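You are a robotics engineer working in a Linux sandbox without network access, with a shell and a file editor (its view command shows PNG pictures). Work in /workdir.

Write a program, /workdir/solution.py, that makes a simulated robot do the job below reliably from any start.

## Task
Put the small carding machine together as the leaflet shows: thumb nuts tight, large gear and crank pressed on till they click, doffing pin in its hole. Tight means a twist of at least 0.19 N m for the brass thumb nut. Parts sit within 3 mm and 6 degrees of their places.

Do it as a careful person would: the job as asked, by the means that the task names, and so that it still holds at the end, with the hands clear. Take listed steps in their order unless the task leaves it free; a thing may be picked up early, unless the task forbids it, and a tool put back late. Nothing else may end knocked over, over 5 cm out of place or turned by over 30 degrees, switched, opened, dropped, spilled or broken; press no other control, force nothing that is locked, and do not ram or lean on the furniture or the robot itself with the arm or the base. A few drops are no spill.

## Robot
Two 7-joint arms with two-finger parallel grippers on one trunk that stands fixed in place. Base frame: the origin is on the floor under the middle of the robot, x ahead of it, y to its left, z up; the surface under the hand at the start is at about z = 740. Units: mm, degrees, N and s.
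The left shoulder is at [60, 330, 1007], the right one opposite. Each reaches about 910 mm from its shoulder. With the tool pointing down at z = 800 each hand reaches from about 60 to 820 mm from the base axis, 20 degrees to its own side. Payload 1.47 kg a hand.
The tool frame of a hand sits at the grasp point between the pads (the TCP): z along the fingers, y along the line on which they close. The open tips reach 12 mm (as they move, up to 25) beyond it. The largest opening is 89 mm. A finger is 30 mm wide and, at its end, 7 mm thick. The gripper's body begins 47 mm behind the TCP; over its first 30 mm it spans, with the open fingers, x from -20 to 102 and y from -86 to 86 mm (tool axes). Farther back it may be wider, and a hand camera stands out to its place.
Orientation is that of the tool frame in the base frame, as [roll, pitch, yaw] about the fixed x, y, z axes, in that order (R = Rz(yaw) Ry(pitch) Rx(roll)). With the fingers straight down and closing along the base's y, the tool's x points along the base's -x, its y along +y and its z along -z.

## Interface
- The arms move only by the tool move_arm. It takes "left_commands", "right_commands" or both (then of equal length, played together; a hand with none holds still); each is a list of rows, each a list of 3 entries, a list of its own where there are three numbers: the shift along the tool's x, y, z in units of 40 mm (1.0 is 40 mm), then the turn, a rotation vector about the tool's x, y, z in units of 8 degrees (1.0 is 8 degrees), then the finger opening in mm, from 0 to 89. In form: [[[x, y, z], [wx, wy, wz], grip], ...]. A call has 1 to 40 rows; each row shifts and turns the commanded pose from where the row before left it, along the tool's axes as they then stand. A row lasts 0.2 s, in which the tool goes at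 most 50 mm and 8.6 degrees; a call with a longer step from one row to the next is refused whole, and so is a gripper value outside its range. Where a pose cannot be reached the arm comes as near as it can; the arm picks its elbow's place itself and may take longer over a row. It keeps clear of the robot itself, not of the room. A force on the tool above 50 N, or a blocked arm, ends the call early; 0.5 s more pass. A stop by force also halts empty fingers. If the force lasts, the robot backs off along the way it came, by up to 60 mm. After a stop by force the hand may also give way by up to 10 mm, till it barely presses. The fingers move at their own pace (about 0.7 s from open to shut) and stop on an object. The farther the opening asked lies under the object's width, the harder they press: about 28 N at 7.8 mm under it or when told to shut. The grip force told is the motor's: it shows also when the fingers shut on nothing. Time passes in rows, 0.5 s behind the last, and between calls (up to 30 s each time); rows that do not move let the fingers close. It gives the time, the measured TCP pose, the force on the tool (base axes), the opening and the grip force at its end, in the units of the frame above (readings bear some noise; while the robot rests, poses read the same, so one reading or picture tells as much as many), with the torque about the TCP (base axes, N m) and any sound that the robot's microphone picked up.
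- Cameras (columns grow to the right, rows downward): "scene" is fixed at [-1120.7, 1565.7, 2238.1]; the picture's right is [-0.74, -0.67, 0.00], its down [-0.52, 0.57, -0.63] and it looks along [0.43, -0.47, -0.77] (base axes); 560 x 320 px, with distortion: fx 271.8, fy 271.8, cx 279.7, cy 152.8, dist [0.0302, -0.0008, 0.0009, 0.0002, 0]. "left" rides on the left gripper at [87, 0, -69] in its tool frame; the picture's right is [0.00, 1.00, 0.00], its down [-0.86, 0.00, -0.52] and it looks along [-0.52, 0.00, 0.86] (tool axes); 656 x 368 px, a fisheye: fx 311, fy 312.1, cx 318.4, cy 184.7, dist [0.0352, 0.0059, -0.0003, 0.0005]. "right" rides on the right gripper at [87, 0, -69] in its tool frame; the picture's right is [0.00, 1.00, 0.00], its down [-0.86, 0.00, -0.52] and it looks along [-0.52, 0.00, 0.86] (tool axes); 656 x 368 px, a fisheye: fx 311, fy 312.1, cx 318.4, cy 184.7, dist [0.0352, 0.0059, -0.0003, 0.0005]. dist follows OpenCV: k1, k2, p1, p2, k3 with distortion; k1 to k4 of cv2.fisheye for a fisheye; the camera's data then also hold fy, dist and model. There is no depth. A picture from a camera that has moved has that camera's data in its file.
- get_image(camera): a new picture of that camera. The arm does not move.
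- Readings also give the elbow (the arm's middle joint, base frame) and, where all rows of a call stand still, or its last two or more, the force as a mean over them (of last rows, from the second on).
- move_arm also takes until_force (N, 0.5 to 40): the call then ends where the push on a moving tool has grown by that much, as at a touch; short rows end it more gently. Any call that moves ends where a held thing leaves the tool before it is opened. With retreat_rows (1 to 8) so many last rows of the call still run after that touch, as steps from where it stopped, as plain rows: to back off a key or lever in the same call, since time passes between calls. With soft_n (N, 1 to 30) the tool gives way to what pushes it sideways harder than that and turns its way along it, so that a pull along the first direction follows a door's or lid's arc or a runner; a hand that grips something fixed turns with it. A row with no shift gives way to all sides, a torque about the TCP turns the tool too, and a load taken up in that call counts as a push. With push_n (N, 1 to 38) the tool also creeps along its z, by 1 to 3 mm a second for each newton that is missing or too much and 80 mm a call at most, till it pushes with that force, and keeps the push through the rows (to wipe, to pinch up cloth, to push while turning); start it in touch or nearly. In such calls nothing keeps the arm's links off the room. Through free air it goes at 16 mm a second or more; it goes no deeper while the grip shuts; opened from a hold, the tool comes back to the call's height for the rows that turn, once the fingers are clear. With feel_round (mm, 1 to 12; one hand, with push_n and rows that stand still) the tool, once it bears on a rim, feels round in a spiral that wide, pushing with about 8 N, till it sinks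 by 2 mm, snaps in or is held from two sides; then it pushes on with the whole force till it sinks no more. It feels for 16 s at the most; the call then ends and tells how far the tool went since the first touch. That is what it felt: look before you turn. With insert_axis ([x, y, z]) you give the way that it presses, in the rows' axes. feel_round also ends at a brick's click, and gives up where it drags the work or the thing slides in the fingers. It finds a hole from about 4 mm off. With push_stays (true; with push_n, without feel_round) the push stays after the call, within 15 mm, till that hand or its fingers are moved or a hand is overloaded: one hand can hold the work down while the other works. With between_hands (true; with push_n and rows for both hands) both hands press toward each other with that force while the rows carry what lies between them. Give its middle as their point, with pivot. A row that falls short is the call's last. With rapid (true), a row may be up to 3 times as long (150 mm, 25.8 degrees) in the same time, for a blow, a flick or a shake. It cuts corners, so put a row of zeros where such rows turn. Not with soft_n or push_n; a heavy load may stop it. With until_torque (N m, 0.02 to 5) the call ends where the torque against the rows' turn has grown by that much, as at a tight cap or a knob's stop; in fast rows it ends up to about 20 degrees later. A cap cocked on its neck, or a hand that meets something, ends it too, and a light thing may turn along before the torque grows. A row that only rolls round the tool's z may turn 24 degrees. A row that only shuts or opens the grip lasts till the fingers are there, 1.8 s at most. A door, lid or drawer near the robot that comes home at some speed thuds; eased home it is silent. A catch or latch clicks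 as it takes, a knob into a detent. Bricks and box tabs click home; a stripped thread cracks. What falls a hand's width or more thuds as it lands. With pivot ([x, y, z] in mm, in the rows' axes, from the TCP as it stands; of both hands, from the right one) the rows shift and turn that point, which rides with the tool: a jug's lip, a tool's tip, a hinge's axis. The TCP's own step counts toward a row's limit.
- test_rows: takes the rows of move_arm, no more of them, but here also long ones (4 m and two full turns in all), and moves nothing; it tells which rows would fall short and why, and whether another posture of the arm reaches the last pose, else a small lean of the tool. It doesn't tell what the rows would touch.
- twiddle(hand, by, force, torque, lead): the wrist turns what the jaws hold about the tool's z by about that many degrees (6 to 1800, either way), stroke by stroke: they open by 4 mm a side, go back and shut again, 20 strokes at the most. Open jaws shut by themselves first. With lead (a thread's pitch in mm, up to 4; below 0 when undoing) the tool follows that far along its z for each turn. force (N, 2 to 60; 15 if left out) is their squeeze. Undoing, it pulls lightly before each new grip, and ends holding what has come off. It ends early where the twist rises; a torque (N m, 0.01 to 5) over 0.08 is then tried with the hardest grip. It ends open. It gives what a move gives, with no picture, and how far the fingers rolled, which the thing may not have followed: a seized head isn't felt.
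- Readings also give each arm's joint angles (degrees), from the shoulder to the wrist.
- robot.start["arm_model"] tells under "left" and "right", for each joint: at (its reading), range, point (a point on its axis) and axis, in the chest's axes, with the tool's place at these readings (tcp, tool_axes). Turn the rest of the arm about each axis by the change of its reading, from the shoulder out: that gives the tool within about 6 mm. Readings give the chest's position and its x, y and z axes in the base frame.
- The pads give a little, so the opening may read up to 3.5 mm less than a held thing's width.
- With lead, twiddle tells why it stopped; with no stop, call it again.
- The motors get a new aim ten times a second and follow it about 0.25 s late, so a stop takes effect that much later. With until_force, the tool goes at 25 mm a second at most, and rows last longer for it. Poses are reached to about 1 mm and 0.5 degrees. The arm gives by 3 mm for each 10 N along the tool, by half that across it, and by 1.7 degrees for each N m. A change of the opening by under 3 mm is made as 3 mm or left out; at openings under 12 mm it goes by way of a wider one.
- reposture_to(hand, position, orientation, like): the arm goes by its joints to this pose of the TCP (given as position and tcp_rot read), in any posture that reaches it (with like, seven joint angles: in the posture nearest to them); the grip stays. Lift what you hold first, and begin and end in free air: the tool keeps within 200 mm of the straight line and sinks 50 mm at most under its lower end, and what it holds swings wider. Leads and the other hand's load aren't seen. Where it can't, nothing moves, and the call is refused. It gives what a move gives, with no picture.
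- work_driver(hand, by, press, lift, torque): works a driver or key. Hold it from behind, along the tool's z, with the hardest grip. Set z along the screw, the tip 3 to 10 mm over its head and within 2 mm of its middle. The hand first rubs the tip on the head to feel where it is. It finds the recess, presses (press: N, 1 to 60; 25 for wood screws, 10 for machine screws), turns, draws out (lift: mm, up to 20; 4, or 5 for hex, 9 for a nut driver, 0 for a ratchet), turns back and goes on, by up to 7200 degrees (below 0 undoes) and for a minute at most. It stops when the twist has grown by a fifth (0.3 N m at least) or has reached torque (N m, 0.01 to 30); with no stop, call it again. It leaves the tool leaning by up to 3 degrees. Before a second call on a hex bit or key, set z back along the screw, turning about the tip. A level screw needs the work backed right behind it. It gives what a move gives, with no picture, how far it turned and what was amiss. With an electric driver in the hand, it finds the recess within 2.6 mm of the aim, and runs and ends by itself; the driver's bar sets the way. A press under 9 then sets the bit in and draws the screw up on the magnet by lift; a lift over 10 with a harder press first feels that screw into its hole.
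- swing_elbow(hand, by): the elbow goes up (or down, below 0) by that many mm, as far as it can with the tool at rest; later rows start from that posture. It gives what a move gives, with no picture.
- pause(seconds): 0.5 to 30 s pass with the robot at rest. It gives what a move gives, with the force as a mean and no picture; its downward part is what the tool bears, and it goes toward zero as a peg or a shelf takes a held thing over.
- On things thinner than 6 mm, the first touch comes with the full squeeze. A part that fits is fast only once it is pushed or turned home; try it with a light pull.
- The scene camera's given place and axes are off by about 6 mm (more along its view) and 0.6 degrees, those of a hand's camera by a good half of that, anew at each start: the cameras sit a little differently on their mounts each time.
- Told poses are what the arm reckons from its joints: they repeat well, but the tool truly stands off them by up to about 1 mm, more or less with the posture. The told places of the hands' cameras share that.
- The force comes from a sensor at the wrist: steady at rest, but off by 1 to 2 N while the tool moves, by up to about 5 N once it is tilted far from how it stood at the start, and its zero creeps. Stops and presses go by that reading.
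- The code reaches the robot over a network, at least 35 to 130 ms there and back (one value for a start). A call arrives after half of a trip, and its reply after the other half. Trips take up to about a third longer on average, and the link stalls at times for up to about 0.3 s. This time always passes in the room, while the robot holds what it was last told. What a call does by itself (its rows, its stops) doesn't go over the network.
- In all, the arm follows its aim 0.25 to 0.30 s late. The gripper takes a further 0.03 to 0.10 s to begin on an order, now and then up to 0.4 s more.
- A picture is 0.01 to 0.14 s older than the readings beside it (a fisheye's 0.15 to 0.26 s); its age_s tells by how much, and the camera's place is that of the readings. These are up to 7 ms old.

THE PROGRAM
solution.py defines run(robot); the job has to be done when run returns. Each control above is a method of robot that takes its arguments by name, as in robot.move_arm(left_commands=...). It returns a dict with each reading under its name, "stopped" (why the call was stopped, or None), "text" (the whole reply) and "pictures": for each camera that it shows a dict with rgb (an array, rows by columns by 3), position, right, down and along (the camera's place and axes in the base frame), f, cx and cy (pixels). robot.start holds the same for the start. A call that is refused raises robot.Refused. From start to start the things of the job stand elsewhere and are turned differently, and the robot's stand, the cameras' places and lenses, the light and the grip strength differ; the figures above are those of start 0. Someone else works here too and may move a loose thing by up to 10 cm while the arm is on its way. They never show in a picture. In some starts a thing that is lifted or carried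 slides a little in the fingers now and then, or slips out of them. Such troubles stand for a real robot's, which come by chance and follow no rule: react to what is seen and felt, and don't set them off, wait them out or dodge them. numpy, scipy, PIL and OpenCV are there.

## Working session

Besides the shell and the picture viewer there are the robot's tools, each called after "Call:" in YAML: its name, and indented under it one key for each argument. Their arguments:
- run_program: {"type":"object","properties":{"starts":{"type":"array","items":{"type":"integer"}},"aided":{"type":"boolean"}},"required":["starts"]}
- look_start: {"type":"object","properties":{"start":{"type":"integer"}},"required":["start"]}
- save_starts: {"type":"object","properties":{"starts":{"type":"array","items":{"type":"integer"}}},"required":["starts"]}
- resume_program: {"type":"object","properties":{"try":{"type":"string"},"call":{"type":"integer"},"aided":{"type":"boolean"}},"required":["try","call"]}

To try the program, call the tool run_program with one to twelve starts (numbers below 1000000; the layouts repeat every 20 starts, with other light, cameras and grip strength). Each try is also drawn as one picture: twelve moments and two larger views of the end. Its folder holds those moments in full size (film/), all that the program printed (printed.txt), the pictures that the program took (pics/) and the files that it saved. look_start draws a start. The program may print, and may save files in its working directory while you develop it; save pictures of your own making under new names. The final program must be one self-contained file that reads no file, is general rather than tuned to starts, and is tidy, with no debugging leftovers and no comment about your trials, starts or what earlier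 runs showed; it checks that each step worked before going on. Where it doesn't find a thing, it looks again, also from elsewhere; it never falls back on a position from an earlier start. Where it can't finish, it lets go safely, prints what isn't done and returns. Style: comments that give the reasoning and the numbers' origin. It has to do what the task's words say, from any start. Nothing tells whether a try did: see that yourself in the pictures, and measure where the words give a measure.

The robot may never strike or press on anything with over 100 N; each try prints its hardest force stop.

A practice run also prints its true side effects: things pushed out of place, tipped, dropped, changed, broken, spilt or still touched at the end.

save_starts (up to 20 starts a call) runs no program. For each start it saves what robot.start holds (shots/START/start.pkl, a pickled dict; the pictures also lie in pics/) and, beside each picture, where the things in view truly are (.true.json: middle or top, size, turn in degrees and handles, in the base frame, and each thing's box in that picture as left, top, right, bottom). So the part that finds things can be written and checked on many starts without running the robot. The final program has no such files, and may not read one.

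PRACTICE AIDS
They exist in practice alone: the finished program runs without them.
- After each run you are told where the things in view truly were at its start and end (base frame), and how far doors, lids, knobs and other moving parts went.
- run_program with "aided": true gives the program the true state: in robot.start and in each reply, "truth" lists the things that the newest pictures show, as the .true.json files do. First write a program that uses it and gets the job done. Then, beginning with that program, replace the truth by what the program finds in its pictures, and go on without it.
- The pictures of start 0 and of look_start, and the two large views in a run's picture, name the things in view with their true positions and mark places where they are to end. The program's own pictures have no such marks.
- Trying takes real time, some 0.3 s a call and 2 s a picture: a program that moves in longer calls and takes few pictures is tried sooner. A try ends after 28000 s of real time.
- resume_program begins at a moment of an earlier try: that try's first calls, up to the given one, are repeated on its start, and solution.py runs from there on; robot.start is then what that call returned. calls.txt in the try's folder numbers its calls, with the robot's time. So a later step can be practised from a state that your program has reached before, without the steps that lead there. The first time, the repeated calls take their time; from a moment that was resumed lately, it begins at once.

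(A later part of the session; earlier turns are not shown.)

View /workdir/tmp/a.png

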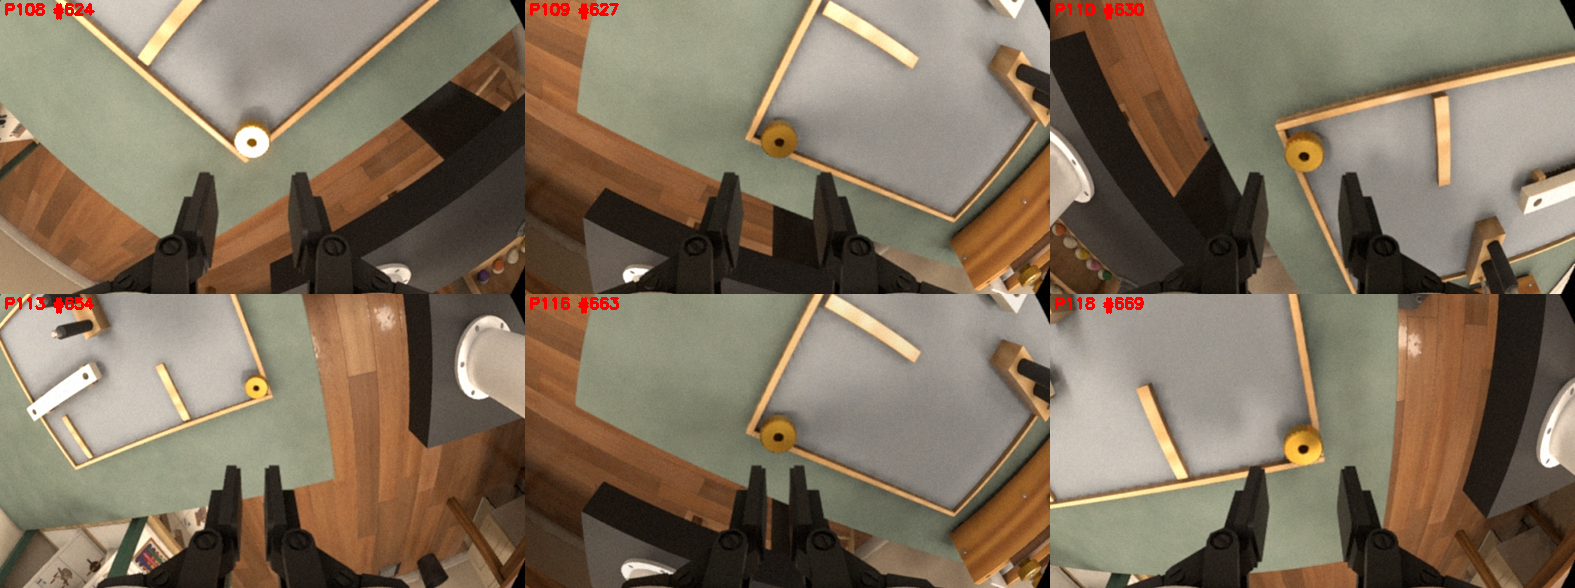

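```bash
cd /workdir; wc -l src/*; cat src/20_shapes* src/25_parts* src/27_kinds*
```

```text
   117 src/10_geometry.py
   181 src/20_shapes.py
    39 src/25_parts.py
    94 src/27_kinds.py
   259 src/30_pictures.py
   164 src/35_search.py
    38 src/40_room.py
   137 src/45_grasps.py
   197 src/50_arm.py
   421 src/60_bench.py
   181 src/65_looking.py
   416 src/70_job.py
  2244 total
# ----------------------------------------------------------------------------
# Shapes: unions of boxes and of rods along z. They give the edges that are
# matched in pictures, tell what hides what, and keep the hands off things.
# ----------------------------------------------------------------------------

class Shape:
    def __init__(self, boxes=(), rods=(), holes=(), lines=(), step=2.5):
        """boxes: (x0, x1, y0, y1, z0, z1); rods: (x, y, radius, z0, z1); holes: (x, y, radius, z) of
        their mouths; lines: bare edges, as boxes with one length; step: between the points on edges."""
        self.boxes = np.sort(np.array(boxes, float).reshape(-1, 3, 2), axis=2)
        self.rods = np.array(rods, float).reshape(-1, 5)
        self.holes = np.array(holes, float).reshape(-1, 4)
        self.lines = np.sort(np.array(lines, float).reshape(-1, 3, 2), axis=2)
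        self.step = step
        around = [[(x - r, x + r), (y - r, y + r), (z0, z1)] for x, y, r, z0, z1 in self.rods]
        self.bounds = np.concatenate([self.boxes, self.lines, np.array(around).reshape(-1, 3, 2)])
        self.low, self.high = self.bounds[..., 0].min(0), self.bounds[..., 1].max(0)
        self.middle = (self.low + self.high) / 2
        self.radius = np.linalg.norm(self.high - self.low) / 2
        self.corners = np.array([c for bound in self.bounds for c in itertools.product(*bound)])

    def _along(self, a, b):
        n = max(2, int(np.linalg.norm(np.subtract(b, a)) / self.step + 0.37))
        return np.asarray(a, float) + (np.arange(n)[:, None] + 0.5) / n * np.subtract(b, a)

    def _ring(self, x, y, r, z):
        n = max(12, int(2 * np.pi * r / self.step))
        t = np.arange(n) * 2 * np.pi / n
        out = np.stack([np.cos(t), np.sin(t), 0 * t], 1)
        return out * r + (x, y, z), out

    def edges(self):
        found = []

        def add_if_creased(points, u, v):
            # At a crease, one or three of the four quadrants round the edge are solid.
            solid = sum(self.distance(points + 0.2 * (i * u + j * v)) < 0 for i in (-1, 1) for j in (-1, 1))
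            found.append(np.hstack([points, np.cross(u, v) + 0 * points])[solid % 2 == 1])

        for box in self.boxes:
            for k in range(3):
                u, v = (k + 1) % 3, (k + 2) % 3
                for at_u, at_v in itertools.product(box[u], box[v]):
                    ends = np.zeros((2, 3))
                    ends[:, k], ends[:, u], ends[:, v] = box[k], at_u, at_v
                    add_if_creased(self._along(*ends), np.eye(3)[u], np.eye(3)[v])
        for x, y, r, z0, z1 in self.rods:
            for z in (z0, z1):
                add_if_creased(*self._ring(x, y, r, z), Z)
        for hole in self.holes:
            points, out = self._ring(*hole)
            found.append(np.hstack([points, np.cross(Z, out)]))
        for a, b in self.lines.transpose(0, 2, 1):
            points = self._along(a, b)
            found.append(np.hstack([points, unit(b - a) + 0 * points]))
        return np.concatenate(found)

    def skin(self):
        """Points all over the surface, some 4 mm apart."""
        def spread(a, b):
            return np.linspace(a, b, int((b - a) / 4 + 0.37) + 2)
        points = [np.stack(np.meshgrid(*[spread(*side) for side in box]), -1).reshape(-1, 3) for box in self.boxes]
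        for x, y, r, z0, z1 in self.rods:
            for z in spread(z0, z1):
                for radius in (spread(0, r) if z in (z0, z1) else [r]):
                    t = np.linspace(0, 2 * np.pi, int(radius * np.pi / 2) + 7)[1:]
                    points.append(np.stack([x + radius * np.cos(t), y + radius * np.sin(t), z + 0 * t], 1))
        points = np.concatenate(points)
        return points[self.distance(points) > -0.1]

    def distance(self, points):
        """Distance of points from the surface; below zero inside."""
        p = np.ascontiguousarray(np.transpose(points))
        beyond = [np.maximum(box[:, :1] - p, p - box[:, 1:]) for box in self.boxes]
        beyond += [np.array([np.hypot(p[0] - x, p[1] - y) - r, np.maximum(z0 - p[2], p[2] - z1)])
                   for x, y, r, z0, z1 in self.rods]
        return np.min([np.sqrt((np.maximum(d, 0) ** 2).sum(0)) + np.minimum(d.max(0), 0) for d in beyond], 0)

    def hides(self, points, eye, grow=-0.15):
        """Which points lie behind this shape (grown by so much), as seen from eye."""
        hidden = np.zeros(len(points), bool)
        p = np.ascontiguousarray(points.T)
        d = eye[:, None] - p
        d[np.abs(d) < 1e-9] = 1e-9
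        for box in self.boxes:
            a, b = (box[:, :1] - grow - p) / d, (box[:, 1:] + grow - p) / d
            hidden |= np.maximum(np.minimum(a, b).max(0), 0) < np.minimum(np.maximum(a, b).min(0), 1)
        flat = d[0] ** 2 + d[1] ** 2
        for x, y, r, z0, z1 in self.rods:
            u, v = p[0] - x, p[1] - y
            mid = -(u * d[0] + v * d[1]) / flat
            half = np.sqrt(np.maximum(mid ** 2 - (u ** 2 + v ** 2 - (r + grow) ** 2) / flat, 0))
            a, b = (z0 - grow - p[2]) / d[2], (z1 + grow - p[2]) / d[2]
            hidden |= (np.maximum(np.maximum(np.minimum(a, b), mid - half), 0)
                       < np.minimum(np.minimum(np.maximum(a, b), mid + half), 1))
        return hidden

    def outline(self, eye):
        """Rows of (point, direction) along all edges and all rods' sides, as seen from eye."""
        found = [self.edges]
        for x, y, r, z0, z1 in self.rods:
            far = np.hypot(eye[0] - x, eye[1] - y)
            if far > 1.5 * r:
                toward = np.array([eye[0] - x, eye[1] - y, 0]) / far
                for side in (-1, 1):
                    out = toward * r / far + side * np.cross(Z, toward) * np.sqrt(1 - (r / far) ** 2)
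                    points = self._along((x, y, z0), (x, y, z1)) + r * out
                    found.append(np.hstack([points, Z + 0 * points]))
        return np.concatenate(found)


def mirrored(boxes, axis):
    """The boxes and their mirror images along one axis."""
    sign = np.ones(6)
    sign[2 * axis:2 * axis + 2] = -1
    return [*boxes, *(np.array(box) * sign for box in boxes)]


def finger_tip(width):
    """How far the tips reach beyond the TCP. They swing on links 55 mm long, which gives the
    12 mm at the full opening and the 25 mm at most that the robot's data name."""
    return np.sqrt(55 ** 2 - (width / 2 - 9) ** 2) - 30


@functools.lru_cache(maxsize=None)
def hand_shape(width, whole=True):
    """The hand in the tool frame at a given opening, measured with the other hand's camera.
    Unless whole, only what its own camera can see: fingers, links (as steps) and palm."""
    tip, inner = finger_tip(width), width / 2
    finger = [(-15, 15, inner, inner + 7, tip - 44, tip), (-10, 10, inner, inner + 14, tip - 44, tip - 8),
              (-16, 16, inner, inner + 16, -50, tip - 42)]
    joint, knuckle = np.array([inner + 16, tip - 42]), np.array([55 + 0.36 * width, -35 - 0.38 * width])
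    for k in (1, 2, 3):
        out, back = joint + (knuckle - joint) * (k / 3, (k - 0.8) / 3)
        finger.append((-12, 12, inner, out, -80, back))
    body = [(-22, 22, -52, 52, -80, -47)]
    if whole:
        body += [(-37, 37, -52, 52, -160, -70), (72, 112, -18, 18, -105, -66), (37, 90, -8, 8, -135, -90),
                 (-60, -30, -20, 20, -130, -78), (-50, 50, -50, 50, -290, -160)]
    return Shape(mirrored(finger, 1) + body)


# The wide open fingers' outline as their own camera sees it, in the tool frame. Its points are set
# close, so that it outweighs the far things in a calibration.
FINGERS = Shape(lines=mirrored([(15.3, 15.3, 52.2, 52.2, -4, 8), (15.3, 15.3, 47.4, 51.2, 9.9, 9.9),
                                (-12, 12, 44.9, 44.9, 10.5, 10.5), (-14.9, -14.9, 44.9, 44.9, -14, 7)], 1), step=0.15)


class Thing:
    def __init__(self, shape, T, kind=None, worth=0.0):
        self.shape, self.T, self.kind = shape, T, kind
        self.worth = worth  # how well the pictures bore it out
        self.seat = None  # its pose in the frame, once it is built in
        self.upset = False  # whether it may lie in another way than it was packed
        self.fast = False  # whether it is tightened or clicked home, as far as it needs that

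    @property
    def middle(self):
        return apply(self.T, self.shape.middle)

    @property
    def top(self):
        return apply(self.T, self.shape.skin)[:, 2].max()


def clearance(shape, T, things, enough=10.0):
    """The least distance between a shape at T and the things, up to enough."""
    least, back = enough, inverse(T)
    for thing in things:
        if shape.distance(apply(back, [thing.middle]))[0] < thing.shape.radius + least:
            points = apply(back @ thing.T, thing.shape.skin).T.copy()
            for bounds in np.stack([shape.low, shape.high], 1)[None], shape.bounds:
                low, high = bounds[..., :1] - max(least, 0), bounds[..., 1:] + max(least, 0)
                points = points[:, ((points > low) & (points < high)).all(1).any(0)]
            if points.size:
                least = min(least, shape.distance(points.T).min())
    return least


# ----------------------------------------------------------------------------
# The kit, measured from pictures. The frame's x runs from the pan's end to the
# drum's, the gears go on its -y side, and its z starts at the table. Round
# parts have their axis along z; the others have their origin under their middle.
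# ----------------------------------------------------------------------------

WALL_Y, WALL_TOP, ROLLER_X, DRUM_X, SHAFT_Z = 61.0, 84.3, -19.0, 60.0, 78.0
STUDS_X, STUD_TOP, PIN_X, RAIL_TOP = (-99.0, 140.0), 105.3, -143.0, 96.3

FRAME = Shape(
    mirrored([(-159.7, 159.7, 52, 69.8, 0, 62.2), (-159.7, -31.5, 52, 69.8, 62.2, WALL_TOP),
              (-6.4, 47.4, 52, 69.8, 62.2, WALL_TOP), (72.5, 159.7, 52, 69.8, 62.2, WALL_TOP)], 1)
    + [(-159.7, -147, -52, 52, 8.6, 60.3), (-147, -135, -52, 52, 8.6, 50.2), (-60, -47, -52, 52, 25, 50.2),
       (-47, -43, -52, 52, 25, 53.3), (138, 158, -52, 52, 8.6, 35.3), (-159.7, 159.7, -52, 52, 6, 8.6)],
    [(x, y, 2.5, WALL_TOP, STUD_TOP) for x in STUDS_X for y in (-WALL_Y, WALL_Y)],
    [(PIN_X, WALL_Y, 2.8, WALL_TOP)], step=6)
TRAY = Shape([(-170, 170, -130, 130, 0, 6)] + mirrored([(166, 170, -130, 130, 6, 12.5)], 0)
             + mirrored([(-170, 170, 126, 130, 6, 12.5)], 1), step=10)
RACK = Shape([(-12, 12, -51, 51, 0, 24.4)], step=4)
BLOCK = Shape([(-11.8, 11.8, -12.4, 12.4, 0, 9.3)] + mirrored(mirrored(
    [(6, 11.8, 0, 12.4, 9.3, 22), (11.8, 15.8, 9.5, 12.4, 0, 22)], 1), 0), step=2)
PAN = Shape([(-49, 49, -50.8, 50.8, 0, 2.8), (-49, -46.2, -50.8, 50.8, 2.8, 42)]
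            + mirrored([(-46.2, 30, 49, 50.8, 2.8, 14.2)], 1), step=4)
ROLLER = Shape(rods=[(0, 0, 18, -45, 45), (0, 0, 4.4, -79, 75), (0, 0, 3.8, 75, 93)], step=3)
DRUM = Shape(rods=[(0, 0, 49.5, -45, 45), (0, 0, 4.4, -79, 75), (0, 0, 3.8, 75, 108)], step=4)
RAIL = Shape([(-131, 131, -8.8, 8.8, 0, 12)], holes=[
    (s * x, 0, r, z) for s in (-1, 1) for x, r in ((119.5, 3.5), (39.5, 4.2)) for z in (0, 12)], step=4)
NUT = Shape(rods=[(0, 0, 13, 7.2, 17.2), (0, 0, 12, 17.2, 18.2), (0, 0, 7.2, 0, 7.2)],
            holes=[(0, 0, 3.6, 0), (0, 0, 3.6, 18.2)], step=2)
SMALL_GEAR = Shape(rods=[(0, 0, 19.4, 0, 8), (0, 0, 10.6, 8, 17.8)], holes=[(0, 0, 4, 0), (0, 0, 4, 17.8)], step=2)
LARGE_GEAR = Shape(rods=[(0, 0, 60.4, 0, 8), (0, 0, 12.7, 8, 27.7)], holes=[(0, 0, 4, 0), (0, 0, 4, 27.7)], step=3)
CRANK = Shape([(0, 60, -7.1, 7.1, 0, 6)], [(0, 0, 11.8, 0, 15.8), (52, 0, 8, 10, 55)],
              [(0, 0, 4, 0), (0, 0, 4, 15.8)], step=2)
POST = Shape(rods=[(0, 0, 6.9, 10.5, 60), (0, 0, 3.4, 0, 70)], step=2)
BRUSH = Shape([(-11, 11, -74, 74, 13, 26), (-7, 7, -45, 45, 0, 13)],
              holes=[(0, y, 4.5, z) for y in (-WALL_Y, WALL_Y) for z in (13, 26)], step=3)
PIN = Shape(rods=[(0, 0, 2.5, 0, 58), (0, 0, 6.7, 58, 80), (0, 0, 8.3, 80, 118)], step=2.5)


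# A surface's ranges of hue (degrees: 0 is red, 90 yellow), saturation and lightness (natural logs
# of channel ratios), after the cast of camera and light is taken out by the table's colour.
Paint = collections.namedtuple("Paint", "hue saturation lightness")
ANY_HUE = (-180, 180)
GREEN = Paint((115, 150), (0.08, 0.2), (-0.6, 0.4))
BRONZE = Paint((45, 63), (0.4, 1.7), (-1.3, 0.4))
BRASS = Paint((69, 95), (0.25, 1.5), (-0.9, 1))
WOOD = Paint((50, 65), (0.25, 0.9), (-0.9, 0.5))
BROWN = Paint((30, 46), (0.18, 0.55), (-1.2, 0.1))
ORANGE = Paint((38, 62), (0.7, 2.2), (-1.3, 0.4))
RUST_TO_WOOD = Paint((29, 62), (0.35, 0.85), (-0.9, 0.4))
RED = Paint((10, 26), (0.45, 1.3), (-1.3, 0.3))
WHITE = Paint(ANY_HUE, (0, 0.1), (0.3, 2))
SLATE = Paint(ANY_HUE, (0, 0.08), (-1, -0.27))
BLACK = Paint(ANY_HUE, (0, 0.4), (-2.5, -0.8))


class Kind:
    """A kind of thing. count: how many there are; sure: a worth in pictures that wrong poses don't
    reach; paint: what it is sought by, and painted the piece that bears it; telling: the piece that
    shows which way round it lies; rests: the ways it can lie, the usual one first; floors: the heights
    it can lie at (table, a tray's floor, its rim or chocks); period: the turn about z after which it
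    looks the same (0 if round); flips: whether it does so upside down; lean: a tilt from which it
    safely falls back into its rest, some two thirds of the one at which it would topple."""

    def __init__(self, name, count, shape, sure, paint=None, painted=None, telling=None, rests=(),
                 floors=(0, 6, 13), period=360, flips=False, lean=0):
        self.name, self.count, self.shape, self.sure, self.floors, self.period = name, count, shape, sure, floors, period
        self.paint, self.painted, self.telling, self.lean = paint, painted or shape, telling, lean
        self.rests = [self.grounded(R) for R in rests or [np.eye(4)]]
        # Posts and pin stand only in their rack.
        self.flat_rests = [R for R in self.rests[name in ("post", "pin"):] if np.abs(R[2, :3]).max() > 0.99]
        self.sides = [np.eye(4)] + [pose(shape.middle) @ turn(X, 180) @ pose(-shape.middle)] * flips
        step = period or (360 if name == "drum" else 15)  # the drum has to keep its weight on the pads' faces
        self.twins = [turn(Z, angle) @ side for angle in range(0, 360, step) for side in self.sides]

    def grounded(self, R):
        return moved(R, -Z * apply(R, self.shape.skin)[:, 2].min())

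    def attitudes(self):
        """All ways to lie, about 22 degrees apart: what has fallen may lean on anything."""
        found = list(self.rests)
        for tilt, yaw in itertools.product(np.arange(0, 181, 22.5), np.arange(0, self.period or 1, 22.5)):
            R = turn(X, tilt) @ turn(Z, yaw)
            if all(angle_between(R[2, :3], (U @ S)[2, :3]) > 15 for U in found for S in self.twins):
                found.append(self.grounded(R))
        return found

    def deviation(self, A, B):
        """Distance and angle between two poses, leaving out turns that change nothing."""
        distance = np.linalg.norm(apply(A, self.shape.middle) - apply(B, self.shape.middle))
        if self.period:
            return distance, min(gap(A @ S, B)[1] for S in self.twins)
        return distance, min(angle_between((A @ S)[:3, 2], B[:3, 2]) for S in self.sides)

    def levelled(self, T):
        """T laid flat, if it is as near to that as a fit can tell; and a round thing with its x level."""
        if not self.period and abs(T[2, 2]) < 0.99:
            T = T @ turn(Z, heading(T[2, :3]) - 90)
        middle = pose(apply(T, self.shape.middle))
        ups = [(R @ S)[2, :3] for R in self.flat_rests for S in self.twins] if self.period else [
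            np.sign(T[2, 2]) * Z, unit(T[2, :3] * (1, 1, 0))]
        up = T[:3, :3] @ max(ups, key=lambda up: up @ T[2, :3])
        tilt = angle_between(up, Z)
        if tilt > 5 or np.radians(tilt) * self.shape.radius > 1.5:
            return T
        return middle @ swing(up, Z) @ inverse(middle) @ T


def tipped(axis, *angles):
    return [turn(axis, angle) for angle in angles]


def rod(radius, z0, z1, x=0):
    return Shape(rods=[(x, 0, radius, z0, z1)], step=1.5)


KINDS = {kind.name: kind for kind in [
    Kind("tray", 2, TRAY, 0.42, floors=[0], period=180),
    Kind("frame", 1, FRAME, 0.5, floors=[0]),
    Kind("drum", 1, DRUM, 0.47, RUST_TO_WOOD, rod(49.5, -45, 45), rod(3.8, 82, 108), tipped(X, 90, 32), [8], 0),
    Kind("large gear", 1, LARGE_GEAR, 0.5, ORANGE, rests=tipped(X, 0, 180), period=0, lean=30),
    Kind("small gear", 1, SMALL_GEAR, 0.55, ORANGE, rests=tipped(X, 0, 180, 132, 25, 90), period=0, lean=55),
    Kind("roller", 1, ROLLER, 0.42, SLATE, rod(18, -45, 45), rod(3.8, 81, 93), tipped(X, 90), [8], 0),
    Kind("crank", 1, CRANK, 0.5, WOOD, rod(8, 10, 55, 52), rests=tipped(X, 0, 90, -90), floors=[4], lean=10),
    Kind("pan", 1, PAN, 0.5, WHITE, Shape(PAN.boxes[:1]), lean=30),
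    Kind("brush", 1, BRUSH, 0.55, WHITE, Shape(BRUSH.boxes[:1]), rests=tipped(Y, 0, 90, 180), period=180, lean=40),
    Kind("rail", 2, RAIL, 0.53, BROWN, rests=tipped(X, 0, 25, 90), period=180, flips=True, lean=40),
    Kind("rack", 1, RACK, 0.52, WOOD, floors=[6], period=180),
    Kind("pin", 1, PIN, 0.42, RED, rod(7.5, 58, 118), rests=tipped(X, 0, 90), floors=[5], period=0),
    Kind("post", 2, POST, 0.45, BLACK, rod(6.9, 10.5, 60), rests=tipped(X, 0, 90), floors=[20, 3], period=0, flips=True),
    Kind("nut", 4, NUT, 0.57, BRASS, rests=tipped(X, 0, 25, 50, 90, 180), floors=[0, 6], period=0),
    Kind("block", 4, BLOCK, 0.49, BRONZE, rests=tipped(X, 0, 90, 180) + tipped(Y, 90), floors=[0, 6], period=180)]}
```

```bash
cd /workdir; cat src/45_grasps*
```

```text
# ----------------------------------------------------------------------------
# How the parts can be held, and where they go.
# ----------------------------------------------------------------------------

# T: the tool in the part's frame; width: the part's between the pads; cost: how much worse it is
# than the best one; final: whether the part can be built in when held so; put: the tool in the frame
# of the part's goal as it lets go; give: the share of the width that may go as the part turns square between
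# the pads; square: what T then becomes, if that is known.
Grasp = collections.namedtuple("Grasp", "T width cost final put give square", defaults=(None, 0, None))


def tilt_of(T):
    return angle_between(T[..., :3, 2], -Z)


def grasps(point, across, toward, width, depth, final=(), spins=(0, 180), slides=(0, -9, 9), cost=0, pitches=None):
    """Grasps of a point, with the pads closing across and the fingers pointing toward, their tips so
    deep beyond it. They may be spun about the fingers' direction, pitched about the closing line and
    slid along the pads' width. final lists the pitches fit for building in, the best first."""
    start = pose(point, np.array([np.cross(across, toward), across, toward]).T)
    best = final[0] if final else 0
    return [Grasp(start @ turn(Z, spin) @ turn(Y, pitch) @ shift(slide, 0, depth - finger_tip(width)), width,
                  cost + min(abs(pitch - best), 60) / 15 + abs(slide) / 5, pitch in final)
            for spin in spins for pitch in pitches or {*final, *range(-180, 180, 15)} for slide in slides]


def by_the_shaft(at, rolls, pitch, final=False):
    """Grasps across a shaft, rolled about it from upright and with the hand leaning off the part's body.
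    The deeper the shaft lies between the pads, the further it can sag before it runs off them."""
    return [grasp for roll in rolls for spin, lean in ((0, pitch * np.sign(at)), (180, -pitch * np.sign(at)))
            for depth in (17, 13, 9)
            for grasp in grasps((0, 0, at), apply(turn(Z, roll), X), apply(turn(Z, roll), -Y), 7.6 if at > 0 else 8.8, depth,
                                [lean] * final, [spin], [0], min(abs(abs(roll) - abs(rolls[0])) / 3, 5) + (17 - depth) / 5, [lean])]


def across_the_rail(at, roll):
    R = turn(X, roll)
    return grasps((at, 0, 6), apply(R, Y), apply(R, -Z), np.abs(apply(R, Y)) @ (0, 17.6, 12), 3, slides=[0],
                  cost=abs(at) / 40 + (roll % 90 > 0), pitches=[0, 180])


def by_the_rim(angle, slant):
    """Grasps of the large gear's rim. Where it stands on its hub, the hand has to come at it slanting."""
    point, ways = apply(turn(Z, angle), (53, 0, 4)), [turn(Z, angle) @ turn(Y, tilt) for tilt in (slant, 0)]
    askew, square = (grasps(point, apply(R, Z), apply(R, -X), 8 + slant / 4, 6, slides=[0], cost=2, pitches=[0]) for R in ways)
    return [grasp._replace(give=slant / 80, square=other.T) for grasp, other in zip(askew, square)]


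def by_the_corner(height, width, pitches, final=()):
    """Slanting grasps of a round thing that lies low, with the pads' corners just past its middle."""
    return grasps((0, 0, height), Y, -Z, width, 1, final, ROUND, (-9, 9), 2, pitches)


def pinches(thing):
    """All ways to get the pads round some piece of a thing as it lies: the tool's poses, the widths and
    the costs. Where the pads meet it askew, it turns itself square as they close; but it must not still be
    getting wider at their edges."""
    skin = apply(thing.T, thing.shape.skin[::1 + len(thing.shape.skin) // 1500])
    cells = np.unique((skin - thing.middle) @ thing.T[:3, :3] // 20, axis=0, return_inverse=True)[1].ravel()
    along = heading(max(thing.T[:3, :3].T * (thing.shape.high - thing.shape.low)[:, None], key=lambda v: v[:2] @ v[:2]))
    turns = np.array([down(0, 0, 0, yaw) @ turn(X, roll) @ turn(Y, pitch) for yaw in np.arange(0, 180, 15) + along
                      for roll in (0, -15, 15, -30, 30, -50, 50) for pitch in range(-60, 61, 15)])
    found, span = [], 40 if thing.shape.radius < 40 else 25  # the jaws go round all of a small thing
    for centre in [thing.middle] + [skin[cells == cell].mean(0) for cell in set(cells)]:
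        x, y, z = np.moveaxis((skin[np.linalg.norm(skin - centre, axis=1) < 45] - centre) @ turns[:, :3, :3], -1, 0)
        for depth in -3, 1, 5, 10:
            ends, inner_ends = (np.array([
                np.where((np.abs(x) < 15 - edge) & (np.abs(y) < span) & (z < depth - edge), side * y, -99).max(1)
                for side in (-1, 1)]) for edge in (0, 3))
            good = ((ends - inner_ends).max(0) < 1) & (ends.sum(0) > 2)
            tools, widths = moved(turns[good], centre), ends.sum(0)[good]
            tools[:, :3, 3] += (tools[:, :3, 1] * (widths / 2 - ends[0, good])[:, None]
                                + tools[:, :3, 2] * (depth - finger_tip(widths))[:, None])
            costs = np.linalg.norm(centre - thing.middle) / 15 + widths / 10 - depth / 5 + tilt_of(tools) / 30
            found += [(tools @ turn(Z, spin), widths, costs) for spin in (0, 180)]
    return map(np.concatenate, zip(*found))


ROUND = range(0, 360, 15)
SLANTS = (-45, 45, -60, 60)  # for posts and pin that lie: they can't be stood on the table to be gripped anew
HUB_PITCHES = (-10, -15, -20)  # keep the wrist off the table while a gear goes on sideways
GRASPS = {
    "block": grasps((0, 0, 15), Y, -Z, 24.8, 5, [0], pitches=[0]) + grasps((0, 0, 11), Y, -Z, 24.8, -1, cost=1)
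    + grasps((0, 0, 11), X, -Z, 31.8, 2, cost=1) + grasps((0, 0, 11), Z, Y, 22, 0, cost=1),
    "pan": grasps((-47.6, 0, 24), X, -Z, 2.8, 10, [0]),
    # The drum is wider than the hand opens. Its 0.4 N m would twist its shaft between upright pads, which
    # hold 0.3 N m by friction; with the hand rolled, most of it bears on their faces instead.
    "drum": by_the_shaft(93, (65, -65, 60, -60, 55, -55, 50, -50), 12, True) + by_the_shaft(93, (50, -50, 35, -35), 0)
    + by_the_shaft(-66, (50, -50, 35, -35), 0),
    # Next to the drum there is no room for fingers round the roller.
    "roller": by_the_shaft(91, (15, -15, 20, -20, 10, -10, 0, 30, -30, 45, -45), 0, True)
    + by_the_shaft(-66, (0, 20, -20, 40, -40), 0) + grasps((0, 0, 0), X, -Y, 42.9, 8, pitches=[0, -30, 30]),
    "rail": [grasp for x in (-27, 27) for grasp in grasps((x, 0, 9), Y, -Z, 17.6, 3, [0], slides=[0])]
    + [grasp for x in (-90, -60, 0, 60, 90) for roll in (0, -20, 20, 90) for grasp in across_the_rail(x, roll)],
    "nut": grasps((0, 0, 12.3), Y, -Z, 26, 4.3, [0], ROUND, pitches=range(-90, 91, 15))
    + by_the_corner(12.3, 26, (135, -135, 150, -150)),
    "small gear": grasps((0, 0, 14.5), Y, -Z, 21.2, 3.1, HUB_PITCHES, ROUND, [0])
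    + grasps((0, 0, 5), Y, -Z, 37, 2.5, spins=range(0, 360, 30), cost=2),
    "large gear": grasps((0, 0, 20), Y, -Z, 25.4, 8, HUB_PITCHES, ROUND, [0])
    + [grasp for angle in ROUND for slant in (0, 35) for grasp in by_the_rim(angle, slant)],
    "crank": grasps((0, 0, 10), Y, -Z, 23.6, 4.5, HUB_PITCHES, (0, -30, 30), [0])
    + grasps((0, 0, 7.9), Z, Y, 15.8, 2, pitches=[0, 180], cost=1)
    + grasps((52, 0, 42), Y, -Z, 16, 4, spins=range(0, 360, 30), cost=1),
    "post": grasps((0, 0, 52), Y, -Z, 13.8, 6, (0, -15, 15), ROUND) + by_the_corner(48, 13.8, SLANTS, SLANTS),
    "brush": grasps((0, 0, 19.5), X, -Z, 22, 5.5, [0], slides=(0, -15, 15))
    + grasps((0, 0, 19.5), X, Z, 22, 2, cost=2, pitches=[0]) + grasps((0, 0, 13), Z, X, 26, 3, cost=2, pitches=(0, 180)),
    "pin": grasps((0, 0, 98), Y, -Z, 16.5, 7, (0, -15, 15), ROUND) + by_the_corner(98, 16.5, SLANTS, SLANTS)}
# Pairs of grasps that have the frame's middle between them: by its end bars, or by its walls.
FRAME_GRASPS = [pair for one, other in [
    [((-147.3, 0, 44), X, 24.7), ((148, 0, 27), X, 20)],
    *[[((near, y, 76), Y, 17.8), ((far, -y, 76), Y, 17.8)] for near, far in ((-125, 115), (-70, 95)) for y in (-WALL_Y, WALL_Y)]]
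    for pair in itertools.product(*[grasps(point, across, -Z, width, 7, slides=[0], pitches=[0])
                                    for point, across, width in (one, other)])]

# T: the part's place in the frame; way: the direction it comes from; lead: how far out it may first
# touch; stop: how far out it is let go; push: the force that takes it home, if it is felt in.
Seat = collections.namedtuple("Seat", "name T lead stop push way", defaults=(0, 0, Z))
SIDES = (-WALL_Y, WALL_Y)
ALONG_SHAFT = turn(X, 90)
HANGING = ALONG_SHAFT @ turn(Z, -90)
CLICKING = ("large gear", "crank")
# In the leaflet's order.
SEATS = [
    *[Seat("block", shift(x, y, 62.2), 22, push=10) for x in (DRUM_X, ROLLER_X) for y in SIDES],
    Seat("pan", shift(-97, 0, 50.2), 35),
    Seat("drum", shift(DRUM_X, 0, SHAFT_Z) @ ALONG_SHAFT, 60),
    Seat("roller", shift(ROLLER_X, 0, SHAFT_Z) @ ALONG_SHAFT, 30),
    # The roller is in the inner finger's way, so a rail slides the last bit down its studs by itself.
    *[Seat("rail", shift(20.5, y, WALL_TOP), 21, stop=11) for y in SIDES],
    # The thread takes a nut 3 mm down its stud.
    *[Seat("nut", shift(x, y, RAIL_TOP), 9, stop=5.8, push=5) for x, y in zip(STUDS_X * 2, SIDES + SIDES[::-1])],
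    Seat("small gear", shift(DRUM_X, -75, SHAFT_Z) @ HANGING, 33, push=12, way=-Y),
    Seat("large gear", shift(ROLLER_X, -75, SHAFT_Z) @ HANGING, 18, push=20, way=-Y),
    Seat("crank", shift(DRUM_X, -93, SHAFT_Z) @ HANGING, 15, push=20, way=-Y),
    *[Seat("post", shift(DRUM_X, y, RAIL_TOP - 10.5), 10.5, push=8) for y in SIDES],
    Seat("brush", shift(DRUM_X, 0, 132.8), 10),
    Seat("pin", shift(PIN_X, WALL_Y, 28), 56, push=6)]
```

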